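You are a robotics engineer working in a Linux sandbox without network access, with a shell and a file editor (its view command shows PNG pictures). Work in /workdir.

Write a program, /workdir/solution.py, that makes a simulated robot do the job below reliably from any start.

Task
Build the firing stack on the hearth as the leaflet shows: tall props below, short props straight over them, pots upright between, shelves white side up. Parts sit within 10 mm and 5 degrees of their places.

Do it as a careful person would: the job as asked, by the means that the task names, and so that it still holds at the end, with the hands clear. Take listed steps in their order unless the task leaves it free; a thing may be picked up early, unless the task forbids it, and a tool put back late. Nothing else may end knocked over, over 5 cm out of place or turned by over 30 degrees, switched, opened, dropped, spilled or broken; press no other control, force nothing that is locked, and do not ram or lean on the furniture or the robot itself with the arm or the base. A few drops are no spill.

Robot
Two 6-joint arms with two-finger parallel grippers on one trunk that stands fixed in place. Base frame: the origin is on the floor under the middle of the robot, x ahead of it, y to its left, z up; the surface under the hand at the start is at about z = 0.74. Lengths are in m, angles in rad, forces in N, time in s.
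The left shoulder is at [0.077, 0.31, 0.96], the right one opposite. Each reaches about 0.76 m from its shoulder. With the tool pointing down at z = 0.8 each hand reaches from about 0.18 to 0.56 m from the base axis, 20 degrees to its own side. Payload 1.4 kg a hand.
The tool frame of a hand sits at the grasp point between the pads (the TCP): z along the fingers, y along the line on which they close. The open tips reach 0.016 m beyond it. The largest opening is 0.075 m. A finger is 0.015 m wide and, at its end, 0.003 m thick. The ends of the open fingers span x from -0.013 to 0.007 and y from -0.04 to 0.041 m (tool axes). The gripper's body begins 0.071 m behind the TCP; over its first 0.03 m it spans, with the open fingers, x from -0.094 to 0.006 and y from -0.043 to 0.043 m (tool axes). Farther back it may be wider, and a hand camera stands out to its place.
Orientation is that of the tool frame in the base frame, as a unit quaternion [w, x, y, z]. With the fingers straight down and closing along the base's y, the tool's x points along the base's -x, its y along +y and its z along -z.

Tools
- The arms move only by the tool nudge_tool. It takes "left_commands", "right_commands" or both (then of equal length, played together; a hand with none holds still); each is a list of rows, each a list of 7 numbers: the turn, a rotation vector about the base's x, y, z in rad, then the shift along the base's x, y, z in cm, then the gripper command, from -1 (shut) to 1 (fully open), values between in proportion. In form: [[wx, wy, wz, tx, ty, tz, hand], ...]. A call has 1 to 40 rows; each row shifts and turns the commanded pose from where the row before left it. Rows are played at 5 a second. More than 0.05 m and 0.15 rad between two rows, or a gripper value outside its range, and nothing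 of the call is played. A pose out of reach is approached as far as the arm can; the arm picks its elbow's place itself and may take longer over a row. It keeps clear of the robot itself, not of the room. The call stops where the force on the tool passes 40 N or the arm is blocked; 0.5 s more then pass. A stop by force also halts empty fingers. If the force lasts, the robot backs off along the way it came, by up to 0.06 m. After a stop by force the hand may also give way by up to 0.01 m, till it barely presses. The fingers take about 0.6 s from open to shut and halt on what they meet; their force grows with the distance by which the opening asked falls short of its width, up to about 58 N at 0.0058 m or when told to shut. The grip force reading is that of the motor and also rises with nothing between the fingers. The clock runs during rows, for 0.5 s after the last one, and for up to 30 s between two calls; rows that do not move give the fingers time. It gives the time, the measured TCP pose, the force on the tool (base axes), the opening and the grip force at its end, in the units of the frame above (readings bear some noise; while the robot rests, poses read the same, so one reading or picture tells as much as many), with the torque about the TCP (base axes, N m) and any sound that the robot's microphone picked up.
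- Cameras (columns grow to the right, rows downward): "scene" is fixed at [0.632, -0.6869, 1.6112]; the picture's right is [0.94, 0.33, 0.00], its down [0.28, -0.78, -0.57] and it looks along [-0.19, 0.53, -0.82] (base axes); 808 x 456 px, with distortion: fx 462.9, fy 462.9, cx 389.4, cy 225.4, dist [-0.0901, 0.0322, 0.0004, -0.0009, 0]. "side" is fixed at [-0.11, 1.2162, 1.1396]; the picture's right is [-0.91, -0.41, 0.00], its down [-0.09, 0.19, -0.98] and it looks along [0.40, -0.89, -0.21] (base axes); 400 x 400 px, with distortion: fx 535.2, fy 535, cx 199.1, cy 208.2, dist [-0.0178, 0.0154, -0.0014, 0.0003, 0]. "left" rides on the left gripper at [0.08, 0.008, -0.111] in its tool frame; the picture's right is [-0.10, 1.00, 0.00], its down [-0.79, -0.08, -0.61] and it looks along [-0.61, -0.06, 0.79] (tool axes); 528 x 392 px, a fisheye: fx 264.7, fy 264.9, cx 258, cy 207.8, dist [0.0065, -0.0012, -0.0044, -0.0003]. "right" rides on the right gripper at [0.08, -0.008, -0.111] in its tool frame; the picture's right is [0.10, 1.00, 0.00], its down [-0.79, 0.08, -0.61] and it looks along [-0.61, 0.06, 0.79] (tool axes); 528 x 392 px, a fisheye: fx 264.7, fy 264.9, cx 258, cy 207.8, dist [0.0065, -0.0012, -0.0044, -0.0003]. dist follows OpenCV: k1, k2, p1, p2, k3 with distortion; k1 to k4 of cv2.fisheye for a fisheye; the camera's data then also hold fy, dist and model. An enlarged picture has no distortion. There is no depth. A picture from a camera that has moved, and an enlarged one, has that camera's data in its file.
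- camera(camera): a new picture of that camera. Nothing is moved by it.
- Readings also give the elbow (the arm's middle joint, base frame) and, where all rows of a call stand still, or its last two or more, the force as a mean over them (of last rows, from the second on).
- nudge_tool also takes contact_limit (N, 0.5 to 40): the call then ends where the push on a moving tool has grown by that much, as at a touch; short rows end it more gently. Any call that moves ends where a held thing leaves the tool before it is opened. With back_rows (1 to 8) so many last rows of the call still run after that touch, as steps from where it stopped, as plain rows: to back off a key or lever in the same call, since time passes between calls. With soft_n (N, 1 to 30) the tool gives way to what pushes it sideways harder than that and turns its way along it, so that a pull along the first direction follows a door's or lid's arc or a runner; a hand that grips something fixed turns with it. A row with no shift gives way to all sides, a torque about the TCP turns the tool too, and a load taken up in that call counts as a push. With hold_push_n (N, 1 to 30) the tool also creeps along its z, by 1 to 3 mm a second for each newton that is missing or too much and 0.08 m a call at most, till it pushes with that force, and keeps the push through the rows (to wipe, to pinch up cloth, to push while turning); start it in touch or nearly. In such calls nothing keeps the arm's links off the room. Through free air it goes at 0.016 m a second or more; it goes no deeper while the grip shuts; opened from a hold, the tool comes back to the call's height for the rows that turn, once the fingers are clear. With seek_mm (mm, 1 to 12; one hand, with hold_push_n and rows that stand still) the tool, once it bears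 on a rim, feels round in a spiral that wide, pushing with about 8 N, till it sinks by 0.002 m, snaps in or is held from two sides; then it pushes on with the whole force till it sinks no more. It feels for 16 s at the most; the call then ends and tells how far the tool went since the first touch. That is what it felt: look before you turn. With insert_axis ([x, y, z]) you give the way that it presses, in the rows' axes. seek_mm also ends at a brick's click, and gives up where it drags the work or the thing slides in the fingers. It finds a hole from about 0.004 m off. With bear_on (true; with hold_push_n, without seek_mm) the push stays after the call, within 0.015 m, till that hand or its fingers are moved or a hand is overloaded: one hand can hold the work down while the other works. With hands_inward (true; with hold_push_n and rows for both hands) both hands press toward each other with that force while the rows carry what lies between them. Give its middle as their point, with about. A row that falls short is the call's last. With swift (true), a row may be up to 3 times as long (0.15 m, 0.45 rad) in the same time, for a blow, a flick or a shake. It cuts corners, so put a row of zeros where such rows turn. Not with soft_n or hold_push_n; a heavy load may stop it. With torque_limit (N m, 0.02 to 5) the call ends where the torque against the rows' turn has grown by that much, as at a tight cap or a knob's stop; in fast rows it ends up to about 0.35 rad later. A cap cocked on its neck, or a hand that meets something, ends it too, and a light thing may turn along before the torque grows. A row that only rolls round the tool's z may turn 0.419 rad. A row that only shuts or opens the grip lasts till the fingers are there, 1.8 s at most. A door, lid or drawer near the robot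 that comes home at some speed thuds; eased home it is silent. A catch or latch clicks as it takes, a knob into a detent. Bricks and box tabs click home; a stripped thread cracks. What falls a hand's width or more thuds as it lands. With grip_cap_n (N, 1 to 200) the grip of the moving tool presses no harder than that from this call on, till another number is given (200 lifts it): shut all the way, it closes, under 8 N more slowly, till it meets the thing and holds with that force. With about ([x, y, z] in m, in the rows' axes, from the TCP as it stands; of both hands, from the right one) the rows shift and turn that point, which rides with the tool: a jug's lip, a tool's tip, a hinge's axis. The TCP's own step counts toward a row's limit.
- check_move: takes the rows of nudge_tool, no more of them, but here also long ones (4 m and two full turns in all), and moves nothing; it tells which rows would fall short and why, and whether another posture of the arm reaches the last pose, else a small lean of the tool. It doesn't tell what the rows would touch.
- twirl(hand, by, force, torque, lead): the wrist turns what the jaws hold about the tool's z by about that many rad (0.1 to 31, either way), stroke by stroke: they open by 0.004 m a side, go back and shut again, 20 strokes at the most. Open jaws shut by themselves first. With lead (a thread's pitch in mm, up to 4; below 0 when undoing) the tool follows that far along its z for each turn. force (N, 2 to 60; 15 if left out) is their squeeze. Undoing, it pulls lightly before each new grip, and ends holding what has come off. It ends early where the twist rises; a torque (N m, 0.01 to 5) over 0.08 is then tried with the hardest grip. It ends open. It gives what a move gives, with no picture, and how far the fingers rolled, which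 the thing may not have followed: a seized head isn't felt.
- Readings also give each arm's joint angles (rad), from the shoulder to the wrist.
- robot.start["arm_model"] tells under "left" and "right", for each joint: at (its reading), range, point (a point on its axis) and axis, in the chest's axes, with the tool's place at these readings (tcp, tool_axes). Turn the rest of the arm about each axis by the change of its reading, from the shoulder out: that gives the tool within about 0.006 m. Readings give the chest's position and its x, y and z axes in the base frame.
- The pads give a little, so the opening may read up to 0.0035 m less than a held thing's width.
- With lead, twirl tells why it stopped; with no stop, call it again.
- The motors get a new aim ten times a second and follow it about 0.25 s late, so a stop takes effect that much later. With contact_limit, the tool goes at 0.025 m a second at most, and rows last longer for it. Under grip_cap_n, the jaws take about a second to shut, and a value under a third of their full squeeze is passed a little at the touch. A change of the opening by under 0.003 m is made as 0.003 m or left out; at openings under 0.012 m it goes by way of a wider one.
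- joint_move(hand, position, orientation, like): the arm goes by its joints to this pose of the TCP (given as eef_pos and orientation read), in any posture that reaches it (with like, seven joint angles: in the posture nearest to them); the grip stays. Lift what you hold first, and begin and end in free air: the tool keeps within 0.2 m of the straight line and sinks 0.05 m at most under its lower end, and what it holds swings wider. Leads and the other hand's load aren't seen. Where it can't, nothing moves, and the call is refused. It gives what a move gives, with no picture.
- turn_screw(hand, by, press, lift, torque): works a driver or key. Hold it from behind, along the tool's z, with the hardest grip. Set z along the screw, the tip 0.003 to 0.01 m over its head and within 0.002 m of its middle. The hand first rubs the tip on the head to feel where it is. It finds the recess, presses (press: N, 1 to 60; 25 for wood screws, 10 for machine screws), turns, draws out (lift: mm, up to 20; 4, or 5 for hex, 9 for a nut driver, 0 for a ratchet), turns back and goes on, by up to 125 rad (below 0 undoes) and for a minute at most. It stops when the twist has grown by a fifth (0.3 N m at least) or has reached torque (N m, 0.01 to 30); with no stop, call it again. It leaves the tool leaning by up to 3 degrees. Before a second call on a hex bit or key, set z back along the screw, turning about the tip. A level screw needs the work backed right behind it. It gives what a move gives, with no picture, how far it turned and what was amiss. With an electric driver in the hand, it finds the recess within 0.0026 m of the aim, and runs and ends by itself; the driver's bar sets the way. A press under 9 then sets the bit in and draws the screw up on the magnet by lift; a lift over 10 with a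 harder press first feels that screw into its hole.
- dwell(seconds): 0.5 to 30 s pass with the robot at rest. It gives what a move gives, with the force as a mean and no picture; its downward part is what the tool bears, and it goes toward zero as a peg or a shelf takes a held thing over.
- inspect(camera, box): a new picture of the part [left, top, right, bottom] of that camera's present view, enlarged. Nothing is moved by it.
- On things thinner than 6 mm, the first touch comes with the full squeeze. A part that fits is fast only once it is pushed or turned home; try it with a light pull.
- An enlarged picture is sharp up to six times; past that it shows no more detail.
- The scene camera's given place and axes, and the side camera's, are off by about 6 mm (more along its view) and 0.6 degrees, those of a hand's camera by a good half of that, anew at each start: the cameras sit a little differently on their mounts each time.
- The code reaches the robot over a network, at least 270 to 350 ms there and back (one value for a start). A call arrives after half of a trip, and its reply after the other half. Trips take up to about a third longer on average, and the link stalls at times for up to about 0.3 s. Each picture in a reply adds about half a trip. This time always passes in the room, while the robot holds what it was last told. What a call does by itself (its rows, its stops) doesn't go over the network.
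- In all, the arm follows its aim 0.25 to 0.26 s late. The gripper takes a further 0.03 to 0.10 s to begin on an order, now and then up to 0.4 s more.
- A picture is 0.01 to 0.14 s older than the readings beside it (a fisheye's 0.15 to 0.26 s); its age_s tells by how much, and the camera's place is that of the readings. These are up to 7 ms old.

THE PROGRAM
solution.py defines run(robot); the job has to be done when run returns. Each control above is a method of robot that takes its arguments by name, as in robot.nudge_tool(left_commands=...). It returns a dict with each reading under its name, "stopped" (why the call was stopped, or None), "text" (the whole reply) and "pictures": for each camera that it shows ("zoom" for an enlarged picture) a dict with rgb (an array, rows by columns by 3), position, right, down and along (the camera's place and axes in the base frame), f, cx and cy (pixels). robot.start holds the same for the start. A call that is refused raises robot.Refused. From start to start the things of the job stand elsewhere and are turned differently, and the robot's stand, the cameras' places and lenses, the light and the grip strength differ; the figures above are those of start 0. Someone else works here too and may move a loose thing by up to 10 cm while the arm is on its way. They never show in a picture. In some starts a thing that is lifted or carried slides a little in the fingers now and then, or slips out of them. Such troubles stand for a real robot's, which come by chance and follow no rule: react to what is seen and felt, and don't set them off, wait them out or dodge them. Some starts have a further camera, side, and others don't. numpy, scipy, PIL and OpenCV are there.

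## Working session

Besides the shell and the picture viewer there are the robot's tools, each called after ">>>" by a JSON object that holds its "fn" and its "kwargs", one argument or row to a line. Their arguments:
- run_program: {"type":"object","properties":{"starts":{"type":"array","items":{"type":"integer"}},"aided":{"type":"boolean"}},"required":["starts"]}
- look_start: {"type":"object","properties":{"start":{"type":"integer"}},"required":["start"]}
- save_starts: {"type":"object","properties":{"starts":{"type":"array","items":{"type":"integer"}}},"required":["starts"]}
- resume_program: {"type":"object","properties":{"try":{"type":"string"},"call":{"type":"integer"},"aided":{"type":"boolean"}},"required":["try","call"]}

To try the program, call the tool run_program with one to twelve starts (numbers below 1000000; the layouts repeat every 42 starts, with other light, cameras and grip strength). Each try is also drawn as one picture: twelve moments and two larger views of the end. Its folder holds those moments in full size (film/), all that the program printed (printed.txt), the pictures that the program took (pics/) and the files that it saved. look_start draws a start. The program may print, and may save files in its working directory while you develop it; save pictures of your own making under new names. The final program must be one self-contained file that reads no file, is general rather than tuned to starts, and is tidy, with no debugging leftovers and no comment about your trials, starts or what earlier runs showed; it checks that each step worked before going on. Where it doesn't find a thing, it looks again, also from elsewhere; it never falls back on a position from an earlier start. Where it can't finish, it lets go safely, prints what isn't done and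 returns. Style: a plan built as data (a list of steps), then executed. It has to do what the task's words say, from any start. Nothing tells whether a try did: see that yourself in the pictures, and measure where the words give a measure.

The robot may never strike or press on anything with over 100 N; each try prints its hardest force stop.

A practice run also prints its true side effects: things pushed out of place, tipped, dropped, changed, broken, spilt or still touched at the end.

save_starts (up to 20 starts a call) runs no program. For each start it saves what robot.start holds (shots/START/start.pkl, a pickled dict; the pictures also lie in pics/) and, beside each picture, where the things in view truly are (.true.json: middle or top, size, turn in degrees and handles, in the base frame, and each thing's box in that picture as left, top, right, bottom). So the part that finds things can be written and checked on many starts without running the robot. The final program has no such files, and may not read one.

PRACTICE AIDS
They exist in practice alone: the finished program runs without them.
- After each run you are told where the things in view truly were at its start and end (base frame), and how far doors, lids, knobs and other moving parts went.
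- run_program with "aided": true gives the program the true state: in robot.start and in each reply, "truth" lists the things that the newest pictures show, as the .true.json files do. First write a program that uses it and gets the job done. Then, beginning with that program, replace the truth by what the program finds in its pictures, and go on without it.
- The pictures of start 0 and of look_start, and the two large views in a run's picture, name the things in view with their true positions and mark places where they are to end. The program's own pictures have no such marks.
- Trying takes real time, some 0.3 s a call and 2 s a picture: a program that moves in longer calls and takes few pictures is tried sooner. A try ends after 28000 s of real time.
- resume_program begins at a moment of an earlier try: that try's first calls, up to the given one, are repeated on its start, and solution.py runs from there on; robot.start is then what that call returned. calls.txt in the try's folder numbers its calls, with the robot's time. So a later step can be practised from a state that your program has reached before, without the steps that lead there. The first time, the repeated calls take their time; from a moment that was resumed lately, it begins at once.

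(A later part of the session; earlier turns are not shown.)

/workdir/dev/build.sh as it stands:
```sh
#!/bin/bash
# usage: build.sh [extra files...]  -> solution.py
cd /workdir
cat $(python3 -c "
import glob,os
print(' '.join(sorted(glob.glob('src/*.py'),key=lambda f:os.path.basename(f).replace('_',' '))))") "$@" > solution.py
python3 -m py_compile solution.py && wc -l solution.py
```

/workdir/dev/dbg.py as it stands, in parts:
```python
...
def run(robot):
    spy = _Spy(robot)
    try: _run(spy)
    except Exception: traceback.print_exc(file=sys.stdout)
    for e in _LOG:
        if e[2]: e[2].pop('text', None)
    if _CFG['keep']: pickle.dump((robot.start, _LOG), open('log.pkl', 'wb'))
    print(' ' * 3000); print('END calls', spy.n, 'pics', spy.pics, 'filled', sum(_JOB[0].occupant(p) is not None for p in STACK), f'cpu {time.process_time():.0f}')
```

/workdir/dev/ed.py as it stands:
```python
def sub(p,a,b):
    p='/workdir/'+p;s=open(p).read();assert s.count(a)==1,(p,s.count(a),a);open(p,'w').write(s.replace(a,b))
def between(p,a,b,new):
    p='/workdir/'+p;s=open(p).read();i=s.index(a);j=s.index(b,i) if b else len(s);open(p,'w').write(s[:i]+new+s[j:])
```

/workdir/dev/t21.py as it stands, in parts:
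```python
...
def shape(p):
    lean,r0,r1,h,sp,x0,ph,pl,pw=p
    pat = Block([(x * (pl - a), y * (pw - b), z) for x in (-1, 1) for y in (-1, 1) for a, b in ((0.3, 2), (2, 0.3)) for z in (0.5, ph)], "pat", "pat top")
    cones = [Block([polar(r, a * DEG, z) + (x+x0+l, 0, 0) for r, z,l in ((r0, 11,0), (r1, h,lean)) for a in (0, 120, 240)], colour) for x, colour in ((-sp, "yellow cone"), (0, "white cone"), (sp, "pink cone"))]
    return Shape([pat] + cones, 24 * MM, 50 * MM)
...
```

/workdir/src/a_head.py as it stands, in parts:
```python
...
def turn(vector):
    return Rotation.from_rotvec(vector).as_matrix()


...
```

```bash
cd /workdir; python3 - <<'E'
import sys; sys.path.insert(0,'dev')
from ed import *
sub('src/a_head.py','''    return Rotation.from_rotvec(vector).as_matrix()
''','''    return Rotation.from_rotvec(np.reshape(vector, (-1, 3))).as_matrix().reshape(np.shape(vector) + (3,))
''')
sub('dev/dbg.py',"' ' * 3000","' ' * 1500")
E
dev/build.sh dev/dbg.py; cat dev/sum.py; grep -v '^\s*$' runs/014_start7/printed.txt | cut -c1-260 | head -70
```

```text
1882 solution.py
import sys,re,glob
for f in sorted(glob.glob(f'/workdir/runs/{sys.argv[1]}*/printed.txt')):
    print('==',f.split('/')[-2]);cur='';worst=0;odd=False
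    for l in open(f):
        if l.startswith('TAKE'):
            cur=l.strip();m=re.search(r'tilt (\d+)/(\d+)',l);odd=int(m[1])+int(m[2])>0
            if odd: print('  ',cur[:130])
        elif l.startswith('PUT'):
            if float(l.strip('PUT []\n').split()[2])<770 and not odd: print('  ',cur.split(' at ')[0],'-> bench',l[4:].strip())
        elif l.startswith('   load'):
            m=re.search(r'slid \[(.*?)\](?: err\[(.*?)\] tilt (.*?)/(\d+))?',l);s=[float(x) for x in m[1].split()]
            e=[float(x) for x in (m[2] or '0').split()]
            if max(map(abs,s))>3 or max(map(abs,e))>3.5 or m[3] and abs(float(m[3])-int(m[4]))>3: print('    ',cur.split(' pitch')[0][5:],l.strip())
        elif l.startswith('DONE'):
            o=[float(x) for x in re.search(r'\[(.*?)\]',l)[1].split()];d=(o[0]**2+o[1]**2)**.5;worst=max(worst,d)
            if d>3.5 or abs(o[5])>2.5: print('    ',l.strip())
        elif l.startswith('SURVEY'):
            if 'lacking []' not in l or 'leaflet []' in l: print('  >',l[:200])
        elif l.startswith('END'): print('  ',l.strip(),'worst %.1f'%worst)
        elif not l.startswith(' ') and not l.startswith('The firing'): print('  >',l.strip()[:230])
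   #1 t4 r follow n14 cmd [-118.2 -232.3   35.9] did [-118.1 -232.    35.8] at [ 237.5 -523.4 1007.6] lag [-0.2  0.   0.3] F [-0.3 -0.6 -0.4] w74.9 g0.1 
   #2 t8 l follow n17 cmd [  84.6 -354.3   21.2] did [  84.2 -353.    19.7] at [387.7  37.6 989.5] lag [ 0.1 -1.3 -1.6] F [-1.   1.4 -0.2] w74.9 g0.0 
   look0 l [426 350] corr [ 0.2  0.4 -0.1 -0.   0.  -0.1] 
   #4 t17 l follow n9 cmd [ 70.  -76.  -54.4] did [ 70.5 -75.7 -53.9] at [451.  -32.7 938.7] lag [-1.5 -0.4 -2.4] F [ 3.1 -2.1  1.4] w74.9 g0.0 
   look1 l [547 466] corr [ 0.6  1.2 -0.5  0.  -0.2  0. ] 
   found ('beaker', [401.0, -98.0, 770.0], 'err[ 0.9 -0.3  0. ] tilt 0.0/0', '') ('short prop', [461.0, -276.0, 762.0], 'err[ 1.2 -0.4  0.5] tilt 0.0/0', '') ('shelf', [589.0, 143.0, 759.0], 'err[-1.9 -0.6  0. ] tilt 0.0/0', '') ('short prop', [427.0, -182.0, 
   #6 t28 l follow n13 cmd [ 64.5  17.3 -25.1] did [ 58.3  11.  -28.1] at [508.6 -18.  912.3] lag [3.1 2.4 1.9] F [-1.3  1.2 -0.5] w74.9 g0.0 
   look2 l [846 703] corr [ 0.1  0.3  2.2  0.1  0.1 -0.5] 
   found ('bowl', [656.0, 326.0, 756.0], 'err[-1. -0.  0.] tilt 0.0/0', '')
   #8 t38 l follow n16 cmd [-122.1  156.    28. ] did [-113.9  159.    27.5] at [394.8 141.3 941.7] lag [-2.4  0.4  3.8] F [ 0.7 -0.5  0. ] w74.9 g0.1 
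   look3 l [662 588] corr [-2.1 -2.4 -2.4 -0.3  0.1 -0.1] 
   found ('tall prop', [448.0, 152.0, 778.0], 'err[-0.5  0.4  0.5] tilt 0.0/0', '') ('short prop', [445.0, 64.0, 762.0], 'err[ 0.4 -0.3  0.5] tilt 0.0/0', '') ('cone pack', [397.0, 117.0, 765.0], 'err[ 1.1 -1.5 -0. ] tilt 0.0/0 yaw 91/92.0', '') ('tall prop', 
   #10 t46 l follow n11 cmd [164.3 122.6 -10.9] did [158.5 121.3 -10.1] at [551.3 260.5 929.8] lag [ 2.7 -0.9 -2.5] F [-0.7 -0.6 -0.3] w74.9 g0.0 
   look4 l [806 725] corr [ 0.6  0.1  0.8 -0.  -0.1  0.1] 
   #12 t50 l follow n9 cmd [-122.7   73.8   13.8] did [-117.1   71.5   13.3] at [434.8 332.2 943.8] lag [-4.8  1.6  1.7] F [1.2 0.2 1.6] w74.9 g0.0 
   look5 l [675 592] corr [ 0.2  0.7 -0.2 -0.   0.2 -0.1] 
   found ('tall prop', [380.0, 232.0, 777.0], 'err[ 0.5 -1.6  0.5] tilt 0.0/0', '') ('bowl', [405.0, 305.0, 756.0], 'err[ 0.1 -0.8  0. ] tilt 0.0/0', '')
   #14 t56 l follow n14 cmd [-207.5  195.5   66.5] did [-208.9  196.1   64.8] at [ 225.8  528.6 1008.4] lag [ 1.4 -3.4 -0.4] F [ 1.1 -1.2 -0.3] w74.9 g0.0 
   #15 t61 r follow n21 cmd [225.5 398.2 -61.7] did [225.3 397.  -63.2] at [ 462.7 -126.4  944.4] lag [-0.4  0.7 -1.6] F [-0.7  0.3 -0.2] w74.9 g0.0 
   look6 r [1386 1183] corr [-7.2  0.7  0.5 -0.1 -0.2 -1.3] 
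   #17 t67 r follow n13 cmd [ 89.6 -23.6 -18.5] did [ 88.6 -18.8 -20.6] at [ 542.4 -141.7  928.4] lag [ 3.1 -2.8  0.1] F [-1.6 -0.5 -1.1] w74.9 g0.1 
   look7 r [660 591] corr [-3.3  1.4  1.3  0.1  0.1  0.4] 
   found ('vase', [457.0, -476.0, 771.0], 'err[ 1.8  1.3 -0. ] tilt 0.0/0', '')
   #19 t72 r follow n12 cmd [-162.3 -151.8   13.9] did [-157.8 -155.5   15.8] at [ 381.4 -295.9  945.2] lag [-2.1  1.6  0.9] F [ 1.4 -0.2  0. ] w74.9 g0.0 
   look8 r [845 754] corr [-0.4  3.  -1.7  0.3  0.   0.2] 
   found ('bowl', [389.0, -399.0, 756.0], 'err[1.8 0.6 0. ] tilt 0.0/0', '') ('beaker', [648.0, -509.0, 770.0], 'err[0.8 2.5 0. ] tilt 0.0/0', '') ('beaker', [524.0, -569.0, 770.0], 'err[1.1 2.5 0. ] tilt 0.0/0', '')
   #21 t76 r follow n11 cmd [184.1 -85.7 -14. ] did [182.8 -80.7 -14.3] at [ 563.6 -373.8  929.2] lag [ 1.3 -1.7 -1.1] F [-1.5  1.2 -0.2] w74.9 g0.0 
   look9 r [461 396] corr [-0.3 -0.7  0.2  0.2 -0.1 -0.1] 
   #23 t80 r follow n10 cmd [-124.9 -126.1   15.8] did [-118.9 -128.1   13.3] at [ 444.5 -502.3  943. ] lag [-2.8  2.1  3.1] F [ 1.2 -0.7  0.5] w74.9 g0.0 
   look10 r [461 381] corr [ 0.2  0.  -2.5  0.1  0.1 -0. ] 
SURVEY lacking [] hearth [530.6 -93.7 740. ] 0.1 leaflet [(array([250.7, -83.5,   0. ]), 3)] mounts [-2.4 -0.7  2.5] [-0.3 -3.2  3.3]
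TAKE tall prop right pitch 36/36 tilt 0/0 cost 0.7 at [448.6 151.5 740. ] cpu 33
   #25 t90 r follow n29 cmd [  6.7 659.2 -79. ] did [ -0.9 648.9 -79.5] at [443.7 146.6 861.8] lag [ 1.3  1.8 -2.2] F [-0.8 -2.1 -0.2] w74.9 g0.0 
   #26 t91 r open n2 cmd [0. 0. 0.] did [ 0.9 -0.8  0. ] at [444.6 145.8 861.8] lag [-0.9  0.8 -0. ] F [-1.8 -1.4 -0.6] w37.8 g0.0 
   look11 r [748 604] corr [ 2.8 -3.1 -1.4 -0.5  0.1 -0.1] 
   confirm tall prop [113 104] rel [-81.7 244.7   0. ] err[ 0.3 -0.3  0.5] tilt 0.0/0
   #28 t93 r settle n2 cmd [-1.6  4.2  0.2] did [-1.8  4.5  1.2] at [445.4 147.2 861.5] lag [-0.7  0.5 -1.2] F [ 0.1  0.  -1.1] w37.8 g0.1 
   #29 t96 r glide n11 cmd [ -1.3   0.9 -68.9] did [ -0.    2.4 -66.3] at [445.4 149.6 795.2] lag [-0.9 -1.4 -3.8] F [-1.5 -1.2 -0.5] w37.8 g0.0 
   look12 r [920 715] corr [-0.1 -0.8  0.7  0.1 -0.  -0.1] 
   #31 t98 r settle n2 cmd [-0.  -0.9 -5.1] did [ 0.3 -0.3 -4. ] at [445.7 148.6 791.8] lag [-1.2 -1.9 -4.7] F [ 0.3 -0.6  1. ] w37.8 g0.0 
   #32 t100 r settle n2 cmd [-0.2 -0.6 -1.8] did [-0.2 -0.4 -3.5] at [445.5 148.2 788.3] lag [-1.2 -2.2 -3. ] F [-1.2 -1.5 -0.3] w37.8 g0.1 
   #33 t101 r settle n2 cmd [ 0.  -0.3  1. ] did [-1.2 -1.3 -3.6] at [444.3 146.9 784.7] lag [-0.  -1.3  1.5] F [ 1.8  1.4 -0.1] w37.8 g0.1 
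   #34 t102 r settle n2 cmd [1.  0.7 3.9] did [-0.1 -0.1  1.9] at [444.2 146.9 786.7] lag [ 1.  -0.5  3.5] F [ 1.9  2.2 -1.1] w37.8 g0.1 
   #35 t103 r settle n2 cmd [1.1 0.8 2.4] did [1.  0.8 1.1] at [445.1 147.7 787.8] lag [ 1.  -0.5  4.7] F [-1.   0.4 -0.5] w37.8 g0.1 
   #36 t104 r settle n2 cmd [0.3 0.1 1.4] did [0.2 0.2 0.8] at [445.3 147.9 788.6] lag [ 1.1 -0.6  5.3] F [ 1.5  0.5 -0.2] w37.8 g0.1 
   #37 t107 r shut n4 cmd [0. 0. 0.] did [0.3 0.4 1. ] at [445.6 148.3 789.5] lag [-0.9 -3.   0.9] F [ 2.2  1.3 -0.2] w24.2 g21.2 
PUT [584.6 -93.6 780. ]
Traceback (most recent call last):
  File "solution.py", line 1877, in run
    try: _run(spy)
         ~~~~^^^^^
  File "solution.py", line 1804, in run
    left = execute(build_plan(job), job)
  File "solution.py", line 1795, in execute
    plan[index].do()
    ~~~~~~~~~~~~~~^^
  File "solution.py", line 1747, in fill
    self.move(self.choose(place))
    ~~~~~~~~~^^^^^^^^^^^^^^^^^^^^
  File "solution.py", line 1676, in move
    self.put(transfer.arm, transfer.end)
    ~~~~~~~~^^^^^^^^^^^^^^^^^^^^^^^^^^^^
  File "solution.py", line 1842, in g
    r = f(*a, **k)
  File "solution.py", line 1650, in put
    self.travel(arm, tool_for(0))
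    ~~~~~~~~~~~^^^^^^^^^^^^^^^^^^
  File "solution.py", line 1455, in travel
    arm.follow(Obstacles(self.bench, arm).route(goal, arm.width if arm.held else max(arm.opening, opening)))
    ~~~~~~~~~~^^^^^^^^^^^^^^^^^^^^^^^^^^^^^^^^^^^^^^^^^^^^^^^^^^^^^^^^^^^^^^^^^^^^^^^^^^^^^^^^^^^^^^^^^^^^^^
```

>>> {"fn": "run_program", "kwargs": {
  "starts": [7,8],
  "aided": true
}}

```text
start 7: the program ran to its end; ended at 848 s after 442 calls; force stops 0; side effects: none; picture: runs/015_start7/film.png
truly, at the start (base frame, m): tall kiln prop middle [0.387, 0.0, 0.777], turned -145.0 degrees; raw blue beaker middle [0.409, -0.104, 0.77], turned -176.0 degrees; tall kiln prop middle [0.458, 0.145, 0.777], turned -112.0 degrees; raw blue beaker middle [0.532, -0.578, 0.77], turned -123.0 degrees; tall kiln prop middle [0.389, 0.227, 0.777], turned -99.0 degrees; raw blue beaker middle [0.657, -0.518, 0.77], turned -94.0 degrees; kiln shelf middle [0.6, 0.137, 0.759], turned -76.0 degrees; short kiln prop middle [0.454, 0.058, 0.762], turned -107.0 degrees; raw pink bowl middle [0.414, 0.299, 0.756], turned 56.0 degrees; short kiln prop middle [0.469, -0.282, 0.762], turned -61.0 degrees; raw pink bowl middle [0.666, 0.32, 0.756], turned -94.0 degrees; short kiln prop middle [0.436, -0.188, 0.762], turned -98.0 degrees; raw pink bowl middle [0.397, -0.406, 0.756], turned -135.0 degrees; kiln shelf middle [0.608, -0.291, 0.759], turned -104.0 degrees; raw green vase middle [0.465, -0.484, 0.771], turned 174.0 degrees; cone pack middle [0.405, 0.112, 0.765], turned 92.0 degrees
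truly, at the end (base frame, m): tall kiln prop middle [0.513, -0.148, 0.817], turned -168.0 degrees; raw blue beaker middle [0.487, -0.099, 0.81], turned -86.0 degrees; tall kiln prop middle [0.593, -0.101, 0.817], turned -132.0 degrees; raw blue beaker middle [0.568, -0.145, 0.81], turned -73.0 degrees; tall kiln prop middle [0.513, -0.054, 0.817], turned -124.0 degrees; raw blue beaker middle [0.57, -0.052, 0.81], turned -74.0 degrees; kiln shelf middle [0.54, -0.102, 0.915], turned -85.0 degrees; short kiln prop middle [0.514, -0.055, 0.887], turned -127.0 degrees; raw pink bowl middle [0.489, -0.104, 0.881], turned 56.0 degrees; short kiln prop middle [0.515, -0.146, 0.887], turned -37.0 degrees; raw pink bowl middle [0.569, -0.055, 0.881], turned -102.0 degrees; short kiln prop middle [0.596, -0.1, 0.887], turned -117.0 degrees; raw pink bowl middle [0.571, -0.144, 0.881], turned -94.0 degrees; kiln shelf middle [0.539, -0.099, 0.86], turned -94.0 degrees; raw green vase middle [0.539, -0.155, 0.951], turned -135.0 degrees; cone pack middle [0.541, -0.047, 0.945], turned 0.0 degrees
 n5 cmd [-0.2 -0.3 40. ] did [ 0.8 -0.5 41.1] at [ 524.8 -151.4  984.8] lag [ 0.2  0.7 -1.3] F [-1.3 -0.4 -1.2] w58.1 g0.0 
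   look96 r [747 563] corr [-0.2  1.3  1.   0.1 -0.2  0.2] LOW ('bowl', (35, 11))
   confirm vase [141  94] rel [ -1.3 -54.6 180. ] err[-0.3  0.4  0. ] tilt 0.0/0
DONE vase off [-1.4 -0.6  0.  -0.   0.   0. ]
   #438 t838 r follow n8 cmd [-66.7  50.6  93.2] did [-66.3  50.6  95.8] at [ 458.4  -99.5 1081.4] lag [ 0.2  0.8 -3.3] F [-1.8  0.2 -1.2] w58.1 g0.1 
   look97 r [575 469] corr [ 0.4 -0.4 -0.9 -0.1  0.1 -0. ] 
   #440 t841 r follow n10 cmd [ 33.5 -18.8 -33. ] did [ 33.  -18.4 -31.8] at [ 491.6 -118.2 1049.1] lag [ 0.6 -1.  -0.9] F [-1.2  0.3 -0.2] w58.1 g0.0 
   look98 r [612 480] corr [-0.5  1.2  0.1  0.1 -0.1  0.1] LOW ('bowl', (24, 8))
   #442 t848 r follow n24 cmd [-264.7 -401.3  -40.3] did [-257.7 -397.2  -44.2] at [ 233.6 -514.3 1005.1] lag [-1.6  0.   1.3] F [0.5 0.2 0.3] w58.1 g0.1 
The firing stack is built.
                                                                                                                                                                                                                                                                                                                                                                                                                                                                                                                                                                                                                                                                                                                                                                                                                                                                                                                                                                                                                                                                                                                                                                                                                                                                                                                                                                                                                                                                                                                                                            
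END calls 442 pics 133 filled 16 cpu 76

start 8: the program ran to its end; ended at 818 s after 419 calls; force stops 0; side effects: none; picture: runs/015_start8/film.png
truly, at the start (base frame, m): tall kiln prop middle [0.29, 0.027, 0.777], turned -25.0 degrees; raw blue beaker middle [0.522, -0.051, 0.77], turned 146.0 degrees; tall kiln prop middle [0.256, 0.183, 0.777], turned -88.0 degrees; raw blue beaker middle [0.256, -0.145, 0.77], turned -60.0 degrees; tall kiln prop middle [0.26, 0.229, 0.777], turned -113.0 degrees; raw blue beaker middle [0.539, -0.365, 0.77], turned -124.0 degrees; kiln shelf middle [0.388, 0.188, 0.759], turned -91.0 degrees; short kiln prop middle [0.306, 0.072, 0.762], turned -90.0 degrees; raw pink bowl middle [0.301, 0.351, 0.756], turned -40.0 degrees; short kiln prop middle [0.232, -0.011, 0.762], turned -136.0 degrees; raw pink bowl middle [0.517, 0.186, 0.756], turned 3.0 degrees; short kiln prop middle [0.239, -0.22, 0.762], turned 74.0 degrees; raw pink bowl middle [0.427, -0.49, 0.756], turned 6.0 degrees; kiln shelf middle [0.405, -0.275, 0.759], turned -90.0 degrees; raw green vase middle [0.276, -0.383, 0.771], turned 60.0 degrees; cone pack middle [0.378, 0.314, 0.765], turned 118.0 degrees
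truly, at the end (base frame, m): tall kiln prop middle [0.363, -0.097, 0.817], turned -45.0 degrees; raw blue beaker middle [0.421, -0.094, 0.81], turned 175.0 degrees; tall kiln prop middle [0.444, -0.051, 0.817], turned -139.0 degrees; raw blue beaker middle [0.419, -0.005, 0.81], turned -9.0 degrees; tall kiln prop middle [0.362, -0.003, 0.817], turned -93.0 degrees; raw blue beaker middle [0.337, -0.048, 0.81], turned -22.0 degrees; kiln shelf middle [0.389, -0.052, 0.915], turned -102.0 degrees; short kiln prop middle [0.362, -0.005, 0.887], turned -90.0 degrees; raw pink bowl middle [0.419, -0.006, 0.881], turned -109.0 degrees; short kiln prop middle [0.445, -0.051, 0.887], turned 174.0 degrees; raw pink bowl middle [0.335, -0.053, 0.881], turned -67.0 degrees; short kiln prop middle [0.363, -0.098, 0.887], turned 23.0 degrees; raw pink bowl middle [0.42, -0.094, 0.881], turned 65.0 degrees; kiln shelf middle [0.389, -0.049, 0.86], turned -50.0 degrees; raw green vase middle [0.391, -0.103, 0.951], turned 139.0 degrees; cone pack middle [0.388, 0.004, 0.945], turned 0.0 degrees
0.5 -0.1] w56.4 g0.0 
   #413 t802 r glide n5 cmd [ 0.1 -0.1 40. ] did [-0.3  0.  39.2] at [ 395.6 -107.3  982.6] lag [ 0.8 -0.7  0.3] F [-3.5 -1.4 -2.2] w56.4 g0.0 
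   look94 r [863 692] corr [ 0.  -0.1  0.6  0.1 -0.1 -0.2] 
   confirm vase [131 102] rel [  1.3 -52.4 180. ] err[0.3 0.6 0. ] tilt 0.0/0
DONE vase off [ 1.3  1.6  0.  -0.   0.   0. ]
   #415 t806 r follow n10 cmd [-28.1  64.1  71. ] did [-27.6  61.9  67.8] at [ 368.1  -45.5 1050.8] lag [ 1.5 -0.7  1.2] F [ 1.5  0.9 -0.1] w56.4 g0.1 
   look95 r [644 506] corr [ 0.7 -0.5 -1.  -0.1  0.2 -0. ] 
   #417 t811 r follow n17 cmd [  8.  -53.1  34.9] did [  8.1 -51.2  36.2] at [ 376.6  -97.2 1086.4] lag [-1.8 -1.1 -1.4] F [-0.6 -0.6 -0.6] w56.4 g0.0 
   look96 r [613 484] corr [-0.9  1.5 -0.4  0.2 -0.   0.2] 
   #419 t818 r follow n28 cmd [-128.2 -439.   -82.3] did [-124.7 -415.5  -81.4] at [ 251.3 -511.5 1004.9] lag [ 0.5  0.4 -0.5] F [ 0.  -0.4  0.6] w56.4 g0.1 
The firing stack is built.
                                                                                                                                                                                                                                                                                                                                                                                                                                                                                                                                                                                                                                                                                                                                                                                                                                                                                                                                                                                                                                                                                                                                                                                                                                                                                                                                                                                                                                                                                                                                                            
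END calls 419 pics 129 filled 16 cpu 83
```

```bash
cd /workdir; python3 dev/sum.py 015; grep -v '^\s*$' runs/015_start7/printed.txt | cut -c1-230 | sed -n 36,110p
```

```text
== 015_start7
     DONE beaker off [3.4 1.6 0.  0.  0.  0. ]
     DONE bowl off [ 3. -2.  0.  0.  0.  0.]
     DONE bowl off [4.9 3.  0.  0.  0.  0. ]
     DONE bowl off [ 4.3 -3.3  0.   0.   0.  -0. ]
   END calls 442 pics 133 filled 16 cpu 76 worst 5.7
== 015_start8
  > FORGET tall prop [301.2  94.3 777.5] err[ 2.8 69.6  0.5] tilt 0.0/0
     DONE beaker off [ 3.6  3.   0.  -0.  -0.  -0. ]
     DONE bowl off [ 4.   2.9  0.   0.  -0.  -0. ]
   END calls 419 pics 129 filled 16 cpu 83 worst 4.9
   #28 t93 r settle n2 cmd [-0.1  2.6  0.1] did [ 0.8  4.  -0.9] at [446.1 148.5 862.1] lag [-1.2 -0.9  2.1] F [1.2 0.9 0.3] w37.8 g0.1 
   #29 t96 r glide n11 cmd [ -1.7  -0.3 -69.6] did [ -0.1   0.5 -64.5] at [446.  149.  797.5] lag [-1.8 -2.  -2.9] F [0.5 0.5 0.2] w37.8 g0.0 
   look12 r [938 728] corr [-0.5 -1.2 -0.2 -0.  -0.  -0.1] 
   #31 t98 r settle n2 cmd [-0.4 -0.2 -6.2] did [-0.2 -0.4 -8.1] at [445.5 147.6 789.3] lag [-1.9 -1.8 -1.1] F [ 1.3  3.2 -0.1] w37.8 g0.0 
   #32 t101 r shut n4 cmd [0. 0. 0.] did [0.  0.1 0.2] at [445.5 147.6 789.4] lag [-3.6 -3.9 -4.6] F [-0.6 -2.2 -0.1] w24.2 g20.8 
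PUT [584.6 -93.7 780. ]
   #33 t106 r follow n24 cmd [ 141.8 -245.8  102.4] did [ 134.7 -240.5   91.8] at [580.2 -92.9 881.2] lag [ 0.  -2.4  8.2] F [ 1.6  1.  -0.5] w24.2 g20.7 
   look13 r [662 554] corr [-0.7  2.5  1.8 -0.1 -0.1  0.2] 
   load slid [ 0.3  0.6  0.5 -0.   0.2  0. ] err[ 0.6  0.5 -0.4] tilt 1.1/1
   #36 t109 r settle n2 cmd [ 0.1 -4.3  0.1] did [ 0.2 -4.4  1.6] at [579.9 -95.  884.1] lag [-0.2  0.1 -1.6] F [3.5 0.7 0.3] w24.2 g21.0 
   #37 t111 r glide n7 cmd [ -0.3  -0.8 -43.5] did [  0.4  -0.6 -34.6] at [580.3 -95.6 849.6] lag [ -0.9  -0.2 -10.4] F [ 0.6 -0.1  0.4] w24.2 g21.3 
   look14 r [749 639] corr [-0.3 -0.4  0.6 -0.1 -0.1 -0.1] 
   load slid [ 0.2  0.1 -0.1 -0.1  0.1  0. ] err[ 0.7  1.1 -0.1] tilt 0.7/1
   #40 t114 r settle n2 cmd [ -0.9  -0.1 -10.6] did [ -0.7  -0.1 -12.5] at [579.4 -96.1 837.5] lag [-0.9 -0.3 -8.4] F [0.3 0.2 0.5] w24.2 g20.8 
   #41 t116 r lower n5 cmd [-0.2  0.  -9.7] did [-0.1 -0.2 -8.8] at [579.3 -96.3 828.7] lag [-0.9 -0.1 -9.2] F [ 0.   0.3 -0.4] w24.2 g21.3 
   #42 t117 r relax n3 cmd [-1.4 -0.8  6.1] did [-0.2  0.2  0.5] at [579.1 -96.  829.3] lag [-2.1 -1.2 -3.8] F [3.8 1.2 0.5] w24.2 g21.0 
   #43 t119 r open n2 cmd [0. 0. 0.] did [ 0.8 -0.5  0.1] at [579.9 -96.6 829.3] lag [-0.6  0.3 -0.6] F [ 0.8  0.7 -0.7] w37.1 g0.0 
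   #44 t121 r glide n6 cmd [ 0.2 -0.2 60.3] did [-0.7  0.  59.2] at [579.2 -96.5 888.5] lag [-0.   0.2  0.3] F [-1.3 -0.7 -0.6] w37.1 g0.0 
   look15 r [693 581] corr [ 0.   0.2  0.7  0.  -0.  -0.1] 
   confirm tall prop [95 78] rel [52.7 -0.5 40. ] err[-0.3  0.5  0.5] tilt 0.0/0
DONE tall prop off [-1.3 -0.6 -0.  -0.  -0.   0. ]
TAKE tall prop left pitch 36/36 tilt 0/0 cost 0.6 at [379.5 232.  740. ] cpu 34
   #46 t128 r follow n26 cmd [-354.1 -422.8  118.4] did [-344.9 -418.   123.1] at [ 234.3 -514.4 1012.1] lag [-2.9  2.  -5.5] F [ 1.5 -0.2  0.3] w37.1 g0.1 
   #47 t132 l follow n18 cmd [ 147.9 -298.8 -147.7] did [ 145.5 -293.2 -146.9] at [372.7 232.5 860.2] lag [ 2.1  0.3 -0.7] F [-0.1  0.7  0.3] w74.9 g0.0 
   #48 t134 l open n2 cmd [0. 0. 0.] did [ 0.2 -0.1  0.6] at [372.8 232.4 860.8] lag [-0.2  0.1 -0.6] F [ 1.1 -0.6  0.8] w37.8 g0.0 
   look16 l [1133  957] corr [-0.6  2.6  2.8 -0.1 -0.1  0.3] 
   confirm tall prop [113 100] rel [-151.3  326.3   -0. ] err[-0.3 -0.7  0.5] tilt 0.0/0
   #50 t136 l settle n2 cmd [ 1.8 -1.  -0. ] did [ 0.4 -1.4 -0.7] at [372.7 233.1 862.7] lag [1.2 0.6 0.1] F [-2.   0.7 -0.4] w37.8 g0.1 
   #51 t137 l settle n2 cmd [1.5 0.2 0.6] did [ 2.1 -0.2  0.9] at [374.8 232.9 863.6] lag [ 0.6  0.9 -0.3] F [-0.4  0.7  0.5] w37.8 g0.0 
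   #52 t140 l glide n11 cmd [ -0.3   0.5 -71.8] did [  1.1   0.9 -69.5] at [375.9 233.8 794.1] lag [-0.9  0.4 -2. ] F [ 0.8  0.3 -0.1] w37.8 g0.0 
   look17 l [963 796] corr [-0.1 -1.6  0.4  0.  -0.1 -0.3] 
   #54 t142 l settle n2 cmd [-1.3  0.7 -3.9] did [-1.8  0.3 -4.3] at [374.1 232.7 790. ] lag [-0.3  0.9 -1.5] F [-0.1  0.1  0.4] w37.8 g0.1 
   #55 t145 l shut n4 cmd [0. 0. 0.] did [-0.8  0.3 -0.5] at [373.3 233.  789.5] lag [-1.9  1.1 -2.6] F [-0.2 -0.1  1.4] w24.2 g21.7 
PUT [503.5 -47.1 780. ]
   #56 t151 l follow n26 cmd [ 126.  -279.3  106.9] did [ 126.5 -275.6  102.4] at [499.8 -42.6 891.9] lag [-0.8 -0.8 -2.4] F [-1.   1.2 -1.4] w24.2 g21.7 
   look18 l [969 816] corr [ 0.1  2.1 -0.8  0.3 -0.   0.6] 
   load slid [ 1.  -0.2 -0.5  0.2 -0.2  0. ] err[ 0.8 -0.6 -0.5] tilt 0.6/0
   #59 t154 l settle n2 cmd [-1.7 -2.   0. ] did [-1.6 -2.1 -0. ] at [498.6 -42.7 891. ] lag [-0.   0.1 -0. ] F [-1.5  1.3 -0.9] w24.2 g21.2 
   #60 t156 l glide n8 cmd [ -0.1  -1.  -49.1] did [ -0.3  -1.6 -45.8] at [498.3 -44.3 845.2] lag [-0.   1.4 -3.1] F [-0.9 -0.2  0. ] w24.2 g21.7 
   look19 l [1043  893] corr [-1.2 -0.7  0.1  0.1 -0.1  0. ] 
   load slid [-0.2  0.1 -0.1  0.1  0.2 -0. ] err[ 0.8 -0.3 -0.4] tilt 0.3/0
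   #63 t159 l settle n2 cmd [ 0.6  1.6 -5.6] did [ -0.5   0.5 -10.6] at [496.9 -44.5 834.6] lag [1.  2.5 1.9] F [ 2.2 -0.7  0.5] w24.2 g21.9 
   #64 t160 l settle n2 cmd [1.  1.3 2.9] did [0.7 2.  0.2] at [497.6 -42.5 834.8] lag [1.4 1.8 4.6] F [ 0.9 -0.8 -1.1] w24.2 g21.8 
   #65 t162 l settle n2 cmd [ 0.5 -0.3  2.8] did [-0.4 -0.7  0.2] at [497.2 -43.2 834.9] lag [2.2 2.1 7.1] F [-0.3  0.1 -1.8] w24.2 g21.3 
   #66 t163 l settle n2 cmd [0.8 0.2 2.6] did [1.2 0.4 3.3] at [498.4 -42.7 838.3] lag [1.8 1.9 6.3] F [-0.3  0.1 -1.4] w24.2 g21.6 
   #67 t165 l lower n4 cmd [-0.1 -0.4 -9.1] did [ 1.2 -0.9 -1.9] at [499.6 -43.6 836.4] lag [ 0.4  2.6 -0.9] F [ 0.5 -0.8 -0.5] w24.2 g21.7 
   #68 t166 l relax n2 cmd [-2.5 -1.  -2.6] did [-2.4 -0.9 -2.6] at [497.2 -44.6 833.8] lag [ 0.5  2.5 -0.7] F [-0.5  1.2  0.6] w24.2 g21.2 
   #69 t167 l glide n2 cmd [-0.   0.1  9. ] did [-1.6  1.2  2.1] at [495.6 -43.3 835.9] lag [2.1 1.3 6.2] F [-0.4  0.7 -0.6] w24.2 g20.9 
   look20 l [1056  894] corr [-0.   0.1 -0.1 -0.  -0.1  0.1] 
   load slid [-0.2  0.1 -0.  -0.3 -0.1  0. ] err[ 0.8 -0.3  0. ] tilt 0.4/0
   #72 t170 l settle n2 cmd [ 4.2 -1.4  2.1] did [ 4.8 -3.8  9.1] at [500.5 -47.1 844.9] lag [ 1.4  3.6 -0.9] F [-2.6  2.4  0. ] w24.2 g21.5 
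   #73 t171 l settle n2 cmd [ 0.3  1.5 -5.4] did [ 1.5  2.3 -4.4] at [502.  -44.8 840.5] lag [ 0.1  2.8 -1.8] F [ 2.4 -1.8 -0.6] w24.2 g21.6 
   #74 t173 l settle n2 cmd [-1.  -0.3 -1.8] did [-2.3  0.4 -5. ] at [499.7 -44.4 835.5] lag [1.5 2.1 1.4] F [-3.5  2.4 -1.1] w24.2 g21.0 
   #75 t174 l settle n2 cmd [ 0.9 -0.6  2.2] did [ 0.5 -0.2  0.9] at [500.2 -44.7 836.4] lag [1.9 1.7 2.6] F [-1.   1.4 -1.4] w24.2 g21.6 
   #76 t176 l lower n4 cmd [ 0.7 -0.7 -7.2] did [ 2.1 -1.6 -2.2] at [502.4 -46.3 834.2] lag [ 0.3  2.8 -2.4] F [0.  0.4 0. ] w24.2 g21.1 
   #77 t177 l lower n2 cmd [-0. -0. -3.] did [ 1.2 -0.9  0.1] at [503.5 -47.2 834.3] lag [-0.9  3.8 -5.5] F [ 0.2 -0.4  0.7] w24.2 g21.4 
   #78 t178 l relax n2 cmd [-1.1 -2.1  2.1] did [-0.9 -1.1  0. ] at [502.7 -48.3 834.3] lag [-1.1  2.7 -3.4] F [0.4 0.4 0.5] w24.2 g21.9 
   #79 t180 l glide n2 cmd [-0.   0.1  9. ] did [-2.1  1.7  0.8] at [500.5 -46.7 835.1] lag [1.1 1.  4.9] F [-1.2  1.1 -0.8] w24.2 g21.4 
   look21 l [1072  912] corr [ 0.3  0.1  1.  -0.1 -0.1  0.1] 
   load slid [-0.1  0.  -0.1 -0.1 -0.   0. ] err[ 0.1 -0.5  0.3] tilt 0.2/0
   #82 t183 l settle n2 cmd [-3.7  4.1  1.8] did [-3.1  4.2  0.6] at [497.9 -42.4 836.5] lag [0.5 1.  6.2] F [-1.   1.5 -0.5] w24.2 g21.5 
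   #83 t184 l settle n2 cmd [-1.3  0.8  1.5] did [-1.2 -0.5  2.1] at [496.7 -43.  838.6] lag [0.4 2.3 5.6] F [ 1.5 -0.8 -0.5] w24.2 g21.5 
   #84 t185 l settle n2 cmd [-0.3  1.2 -0.2] did [-2.3  1.9 -0.7] at [494.4 -41.1 837.9] lag [2.3 1.6 6. ] F [ 4.  -3.2 -0.7] w24.2 g21.9 
   #85 t186 l settle n2 cmd [ 1.5 -0.3  0.4] did [ 1.  -0.3 -0.1] at [495.4 -41.4 837.8] lag [2.8 1.6 6.5] F [ 1.4 -0.6 -0.7] w24.2 g21.5 
   #86 t188 l lower n4 cmd [ 1.  -0.2 -8.4] did [ 2.1 -0.2 -1.6] at [497.5 -41.5 836.2] lag [ 1.6  1.6 -0.3] F [-0.4  0.6 -0.8] w24.2 g21.4 
   #87 t189 l relax n2 cmd [-3.7 -0.1 -3.1] did [-1.7 -1.1 -2. ] at [495.9 -42.7 834.1] lag [-0.3  2.7 -1.2] F [-1.4  0.8  0.3] w24.2 g21.2 
   #88 t191 l open n2 cmd [0. 0. 0.] did [-0.1 -0.2  0. ] at [495.8 -42.8 834.1] lag [1.8 1.3 2. ] F [0.  1.2 0.4] w37.1 g0.1 
   #89 t193 l glide n6 cmd [-0.1  0.5 60.1] did [ 0.3  0.8 53.7] at [496.1 -42.  887.8] lag [1.3 0.6 8.3] F [-0.2  0.1 -0.5] w37.1 g0.1 
   look22 l [1100  926] corr [-0.8 -0.4  0.1  0.  -0.  -0.1] 
   confirm tall prop [89 65] rel [-27.5  46.6  40. ] err[-0.5  0.6  0.5] tilt 0.0/0
DONE tall prop off [-0.4 -0.1 -0.  -0.   0.   0. ]
TAKE tall prop right pitch 20/20 tilt 0/0 cost 0.2 at [378.1   4.7 740. ] cpu 38
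   #91 t201 l follow n30 cmd [-270.3  573.7  111.8] did [-268.7  569.9  116.1] at [ 226.8  527.4 1004. ] lag [0.2 0.4 3. ] F [0.7 0.5 0.6] w37.1 g0.2 
   #92 t207 r follow n27 cmd [ 143.1  527.3 -154.3] did [ 138.8  516.4 -150.7] at [373.1   2.  861.5] lag [ 1.7 -0.  -1.5] F [ 0.  -0.3  0. ] w37.1 g0.1 
   #93 t208 r open n2 cmd [0. 0. 0.] did [0. 0. 0.] at [373.1   2.  861.5] lag [0. 0. 0.] F [-1.2  0.  -0.1] w37.1 g0.1 
```

View /workdir/runs/015_start7/film.png

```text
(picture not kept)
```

```bash
cd /workdir; grep -v '^\s*$' runs/015_start7/printed.txt | cut -c1-200 | awk '/^TAKE bowl/{p=1} /^TAKE shelf/{if(p&&n++>=0)q=1} /^TAKE cone/{p=0} p' | grep -v "look\|open n\|follow" | head -120
```

```text
TAKE bowl left pitch 47/47 tilt 0/0 cost 1.5 at [656.2 325.8 740. ] cpu 60
   confirm bowl [145 131] rel [125.3 419.3   0. ] err[-0.7 -0.7  0. ] tilt 0.0/0
   #296 t567 l glide n14 cmd [  0.5  -0.3 -90.5] did [  0.2  -0.1 -89.7] at [650.8 326.2 768.9] lag [-1.4  1.4 -1.8] F [-0.5 -0.3 -0.7] w60.8 g0.0 
   #298 t568 l settle n2 cmd [-0.3 -0.5 -3. ] did [ 1.4 -1.2 -1.4] at [652.6 324.9 767.8] lag [-3.1  2.1 -3.4] F [ 2.8  0.9 -0.8] w60.8 g0.1 
   #299 t570 l settle n2 cmd [-1.4  0.4 -1.9] did [-1.5  1.8 -2.5] at [651.1 326.7 765.4] lag [-2.9  0.7 -2.8] F [-0.8  0.3  0.4] w60.8 g0.0 
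   #300 t572 l shut n4 cmd [0. 0. 0.] did [-1.  -0.2 -1.8] at [650.  326.5 763.5] lag [-5.   0.8 -4.9] F [-0.4  0.7  0.6] w46.4 g15.0 
PUT [557.5 -47.  865. ]
   load slid [ 0.3  0.3 -0.6  0.1  0.1  0. ] err[-1.1  1.3  0.9] tilt 0.2/0
   #304 t582 l settle n2 cmd [-3.1  0.4 -0.1] did [-3.   0.8 -2.3] at [552.2 -46.  955.7] lag [-0.1 -0.4  2.3] F [ 5.  -3.1  0.7] w46.4 g14.8 
   #305 t585 l glide n9 cmd [ -0.3  -1.2 -54.6] did [ -0.4  -1.7 -49.6] at [551.8 -47.7 906.1] lag [-0.4  0.9 -2.8] F [ 0.7 -0.8 -0.5] w46.4 g14.4 
   load slid [ 0.3  0.   0.  -0.  -0.1  0. ] err[-1.2  0.1  0.6] tilt 0.3/0
   #308 t588 l settle n2 cmd [-0.6  1.3 -7. ] did [ -2.9   2.1 -12.3] at [548.9 -45.9 893.4] lag [1.8 0.2 2.7] F [-2.2  2.4 -0.8] w46.4 g14.6 
   #309 t589 l settle n2 cmd [ 1.7 -0.3  3. ] did [ 2.6 -0.5  6. ] at [551.5 -46.4 899.4] lag [ 0.9  0.4 -0.4] F [-0.7  1.1 -2.1] w46.4 g15.0 
   #310 t591 l lower n5 cmd [ -0.4  -0.  -11.4] did [ 0.1 -0.1 -7.6] at [551.6 -46.5 891.8] lag [ 0.4  0.6 -4.3] F [ 0.1 -0.1 -0.1] w46.4 g14.5 
   #311 t592 l lower n2 cmd [-0. -0. -3.] did [-0.   0.  -1.9] at [551.5 -46.4 890. ] lag [ 0.4  0.6 -5.4] F [-0.1 -0.1  1.5] w46.4 g14.6 
   #312 t594 l lower n2 cmd [-0. -0. -2.] did [ 0.3 -0.4 -1.1] at [551.9 -46.9 888.9] lag [-0.   1.  -6.3] F [-0.1 -0.1  0.6] w46.4 g14.8 
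   #313 t595 l relax n2 cmd [-2.   0.4  2.1] did [-0.3 -0.3  0.2] at [551.6 -47.2 889.1] lag [-1.6  1.7 -4.3] F [-0.2 -0.2 -0.4] w46.4 g14.5 
   #315 t598 l glide n6 cmd [ 0.1  0.5 60. ] did [-0.8  0.2 57.3] at [550.4 -46.8 947. ] lag [ 1.6 -0.2  1.9] F [-2.3  1.1 -0.2] w59.3 g0.1 
   confirm bowl [130  88] rel [ 29.9  44.8 125. ] err[ 0.9 -0.2  0. ] tilt 0.0/0
DONE bowl off [ 3. -2.  0.  0.  0.  0.]
TAKE bowl right pitch 30/30 tilt 0/0 cost 0.5 at [ 389.4 -400.   740. ] cpu 62
   confirm bowl [123 116] rel [-141.4 -305.5    0. ] err[1.6 0.5 0. ] tilt 0.0/0
   #321 t613 r settle n2 cmd [-1.   1.7 -0. ] did [-1.5  2.  -0.7] at [ 384.6 -397.8  857.6] lag [ 0.  -0.7  0.7] F [-0.1  0.   0.5] w60.8 g0.0 
   #322 t617 r glide n13 cmd [ -0.4  -0.5 -89.1] did [  1.7   0.1 -85.8] at [ 386.3 -397.7  771.8] lag [-1.2 -0.7 -1.3] F [-0.3  0.4  1.3] w60.8 g0.0 
   #324 t619 r settle n2 cmd [-1.3 -0.2 -3.5] did [-1.5  0.5 -4.4] at [ 384.8 -397.   766.8] lag [-0.9 -1.4 -0.3] F [ 0.7 -0.6  0.9] w60.8 g0.1 
   #325 t621 r shut n4 cmd [0. 0. 0.] did [-1.1 -0.1 -0.8] at [ 383.7 -397.1  766. ] lag [-1.9 -0.6 -0.9] F [-0.5  0.  -0.3] w45.2 g12.5 
PUT [ 557.7 -140.5  865. ]
   load slid [-0.8  0.1  0.8 -0.   0.2  0. ] err[-0.6 -0.1  1.4] tilt 0.2/1
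   #329 t632 r glide n10 cmd [  0.2   1.8 -60.4] did [  0.    1.6 -60.1] at [ 553.2 -142.3  902.6] lag [-0.3 -0.4 -0.4] F [ 0.4 -0.8 -0.2] w45.2 g12.4 
   load slid [-0.4 -0.2  0.  -0.   0.1 -0. ] err[-1.2  0.4  0.5] tilt 0.2/0
   #332 t636 r settle n2 cmd [ 0.2 -0.9 -4.2] did [-0.1  0.2 -3.8] at [ 552.9 -141.2  899.6] lag [-0.1 -1.5 -0.8] F [0.4 0.2 0.4] w45.2 g12.5 
   #333 t637 r settle n2 cmd [ 0.2 -1.  -1.2] did [-0.7 -0.5 -4.3] at [ 552.3 -141.8  895.3] lag [ 0.8 -2.   2.4] F [ 1.  -0.3  0.2] w45.2 g12.6 
   #334 t638 r settle n2 cmd [ 0.8 -0.7  2.3] did [ 0.2 -0.8 -0. ] at [ 552.5 -142.5  895.3] lag [ 1.3 -1.9  4.6] F [ 1.   0.2 -0.4] w45.2 g12.4 
   #335 t639 r settle n2 cmd [ 0.6 -0.   2.3] did [0.8 0.3 2.9] at [ 553.3 -142.3  898.2] lag [ 1.1 -2.1  4. ] F [-1.2  0.4 -0.8] w45.2 g12.8 
   #336 t641 r lower n4 cmd [ 0.1 -0.2 -9.1] did [ 0.2  2.2 -4.7] at [ 553.5 -140.1  893.5] lag [ 0.9 -4.6 -0.3] F [3.8 0.5 1.2] w45.2 g12.5 
   #337 t642 r lower n2 cmd [-0.  0. -3.] did [ 1.8 -1.6 -1.7] at [ 555.3 -141.7  891.8] lag [-0.9 -2.9 -1.7] F [0.5 0.3 0.6] w45.2 g12.3 
   #338 t643 r lower n2 cmd [-0.   0.  -2.7] did [ 1.1  0.3 -0.5] at [ 556.4 -141.4  891.3] lag [-2.1 -3.3 -3.8] F [1.5 0.9 1.2] w45.2 g11.9 
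   #339 t645 r lower n2 cmd [-0.   0.  -2.2] did [ 0.3  1.2 -0.9] at [ 556.7 -140.2  890.4] lag [-2.5 -4.5 -5.1] F [0.1 0.2 2.5] w45.2 g11.7 
   #340 t646 r relax n2 cmd [0.5 3.9 2.3] did [-0.4  1.2 -0. ] at [ 556.3 -139.   890.4] lag [-1.6 -1.9 -2.8] F [-0.4  0.5  0.4] w45.2 g12.5 
   #342 t650 r glide n6 cmd [-0.  -0.4 60.1] did [-1.2 -1.3 52.1] at [ 555.1 -140.1  942.6] lag [ 1.6 -0.1  7.9] F [-1.2 -0.5 -1.2] w58.1 g0.0 
   confirm bowl [148 105] rel [ 32.  -43.7 125. ] err[1.  0.3 0. ] tilt 0.0/0
DONE bowl off [4.9 3.  0.  0.  0.  0. ]
TAKE bowl left pitch 47/47 tilt 0/0 cost 1.7 at [404.3 305.7 740. ] cpu 65
   confirm bowl [146 135] rel [-126.9  399.1    0. ] err[-0.9  0.1  0. ] tilt 0.0/0
   #348 t663 l settle n2 cmd [-0.7  1.1  0. ] did [-0.7  0.8 -0.8] at [398.8 304.7 856. ] lag [0.7 1.  1.4] F [ 0.1 -0.4 -0.8] w59.3 g0.1 
   #349 t667 l glide n13 cmd [ -0.4   1.2 -89.5] did [  1.2   0.5 -87.5] at [400.1 305.2 768.5] lag [-0.2  1.   1. ] F [-0.5  0.  -0.1] w59.3 g0.0 
   #351 t669 l settle n2 cmd [-0.6 -0.  -2.1] did [-0.5  0.2 -2. ] at [398.9 305.5 766. ] lag [-0.3  0.8  1. ] F [-0.5  0.3  0.1] w59.3 g0.1 
   #352 t671 l shut n4 cmd [0. 0. 0.] did [-1.1 -0.2 -0.6] at [397.8 305.3 765.5] lag [-1.9  1.  -0.5] F [ 0.3 -0.8  1.3] w46.4 g14.5 
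PUT [476.6 -93.9 865. ]
   load slid [-1.   0.3  0.7 -0.1  0.1  0. ] err[-1.   0.6  1.6] tilt 1.0/1
   #356 t684 l glide n10 cmd [  0.4  -1.  -60.6] did [ -0.3  -0.8 -59.6] at [471.1 -95.2 902.7] lag [ 0.6  0.8 -1. ] F [ 1.8 -2.8  0.5] w46.4 g14.3 
   load slid [ 0.   0.  -0.1 -0.   0.   0. ] err[-1.7  1.   1.4] tilt 0.1/0
   #359 t688 l settle n2 cmd [ 0.5  0.7 -4.2] did [-0.1  0.3 -5. ] at [470.9 -95.  898.2] lag [ 1.2  1.3 -0.1] F [-2.   2.5 -0.4] w46.4 g14.4 
   #360 t689 l lower n4 cmd [ 0.7  0.5 -9.2] did [ 2.9  0.2 -7.4] at [473.8 -94.7 890.7] lag [-1.   1.7 -1.9] F [ 1.5 -0.6  1.4] w46.4 g14.0 
   #361 t690 l lower n2 cmd [-0. -0. -2.] did [ 0.7 -0.4 -0.5] at [474.5 -95.2 890.3] lag [-1.7  2.2 -3.5] F [-0.4 -1.2  0.8] w46.4 g14.5 
   #362 t692 l relax n2 cmd [ 0.1 -0.8  0. ] did [-0.2 -0.7  0.4] at [474.3 -95.8 890.7] lag [-1.3  1.9 -3.9] F [ 1.  -0.1  1.1] w46.4 g14.1 
   #364 t695 l glide n6 cmd [ 0.2  0.8 60. ] did [-1.   0.2 57.9] at [473.3 -95.5 948.6] lag [1.2 0.4 1.7] F [-1.8  2.3 -1.2] w59.3 g0.1 
   confirm bowl [160  94] rel [-49.7  -3.5 125. ] err[1.3 0.5 0. ] tilt 0.0/0
DONE bowl off [ 4.3 -3.3  0.   0.   0.  -0. ]
TAKE shelf left pitch 47/47 tilt 0/0 cost 2.3 at [588.8 142.4 754. ] cpu 69
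   confirm shelf [311 250] rel [ 58.7 236.9  14. ] err[-1.3 -0.1  0. ] tilt 0.0/0
   #373 t712 l settle n2 cmd [1.  4.3 0. ] did [ 0.5  5.1 -0.3] at [590.6 196.8 848.6] lag [ 0.5 -0.9  0.3] F [ 0.1 -0.9  0.2] w68.3 g0.0 
   #374 t715 l glide n11 cmd [  0.7   0.4 -74.1] did [  3.3   0.6 -66.7] at [593.9 197.4 781.9] lag [-2.1 -1.3 -6.7] F [-0.3 -1.1  0. ] w68.3 g0.0 
   #376 t716 l settle n2 cmd [-2.2  0.4 -8.2] did [-3.6  0.2 -9.9] at [590.3 197.1 772.1] lag [-0.6 -1.1 -4.8] F [-0.6  0.6 -0.3] w68.3 g0.2 
   #377 t719 l shut n4 cmd [0. 0. 0.] did [ 0.5 -0.4  0.4] at [590.8 196.7 772.6] lag [-20.6   5.6 -26.7] F [ 1.  -0.5  0.4] w55.0 g39.4 
PUT [530.6 -93.8 910. ]
   load slid [ 0.6 -0.3 -0.2 -0.2  0.   0.1] err[ 0.3  0.7 -0.7] tilt 0.3/0
   #381 t728 l settle n2 cmd [-1.6 -4.4  0. ] did [-2.2 -4.4  0.4] at [540.6 -39.7 959.8] lag [ 0.6  0.2 -0.5] F [-4.1  2.9 -4.4] w55.0 g39.5 
   #382 t729 l glide n4 cmd [  1.1  -1.7 -18.9] did [  1.3  -2.1 -15.3] at [542.  -41.8 944.5] lag [-0.3  1.3 -4.1] F [-0.4 -0.1 -3.4] w55.0 g39.2 
   load slid [ 0.1 -0.2 -0.1 -0.   0.1  0. ] err[ 0.1  0.7 -0.4] tilt 0.3/0
   #385 t732 l settle n2 cmd [-0.8  0.3 -5.3] did [-1.4  1.6 -9.5] at [540.8 -39.5 934.2] lag [0.1 0.2 0.3] F [ 0.5 -0.3 -2.9] w55.0 g39.3 
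   #386 t734 l settle n2 cmd [-0.  -0.7  2.5] did [-0.7 -1.   0.7] at [540.1 -40.6 935. ] lag [0.9 0.4 1.8] F [-0.6  0.6 -4.2] w55.0 g39.8 
   #387 t735 l lower n4 cmd [ 1.1 -0.2 -6.7] did [ 1.5  0.5 -6.1] at [541.6 -40.1 928.9] lag [0.1 0.1 1. ] F [ 0.7 -0.8 -3.3] w55.0 g39.3 
   #388 t738 l relax n7 cmd [-11.   10.  -30.3] did [-0.7 -1.4 -2.3] at [540.9 -41.4 926.6] lag [-11.4  12.7 -24.4] F [ 1.6 -0.9 -0.2] w54.6 g39.2 
   #390 t741 l glide n5 cmd [-0.6  0.7 40. ] did [-0.6  0.1 40.3] at [541.  -40.4 966.9] lag [0.2 0.5 1.9] F [-1.   0.4 -1.7] w67.9 g0.0 
   confirm shelf [293 211] rel [  0.2  -1.4 170. ] err[ 0.2  0.6 -0. ] tilt 0.0/0
DONE shelf off [ 0.2 -1.4 -0.  -0.   0.  -0. ]
```

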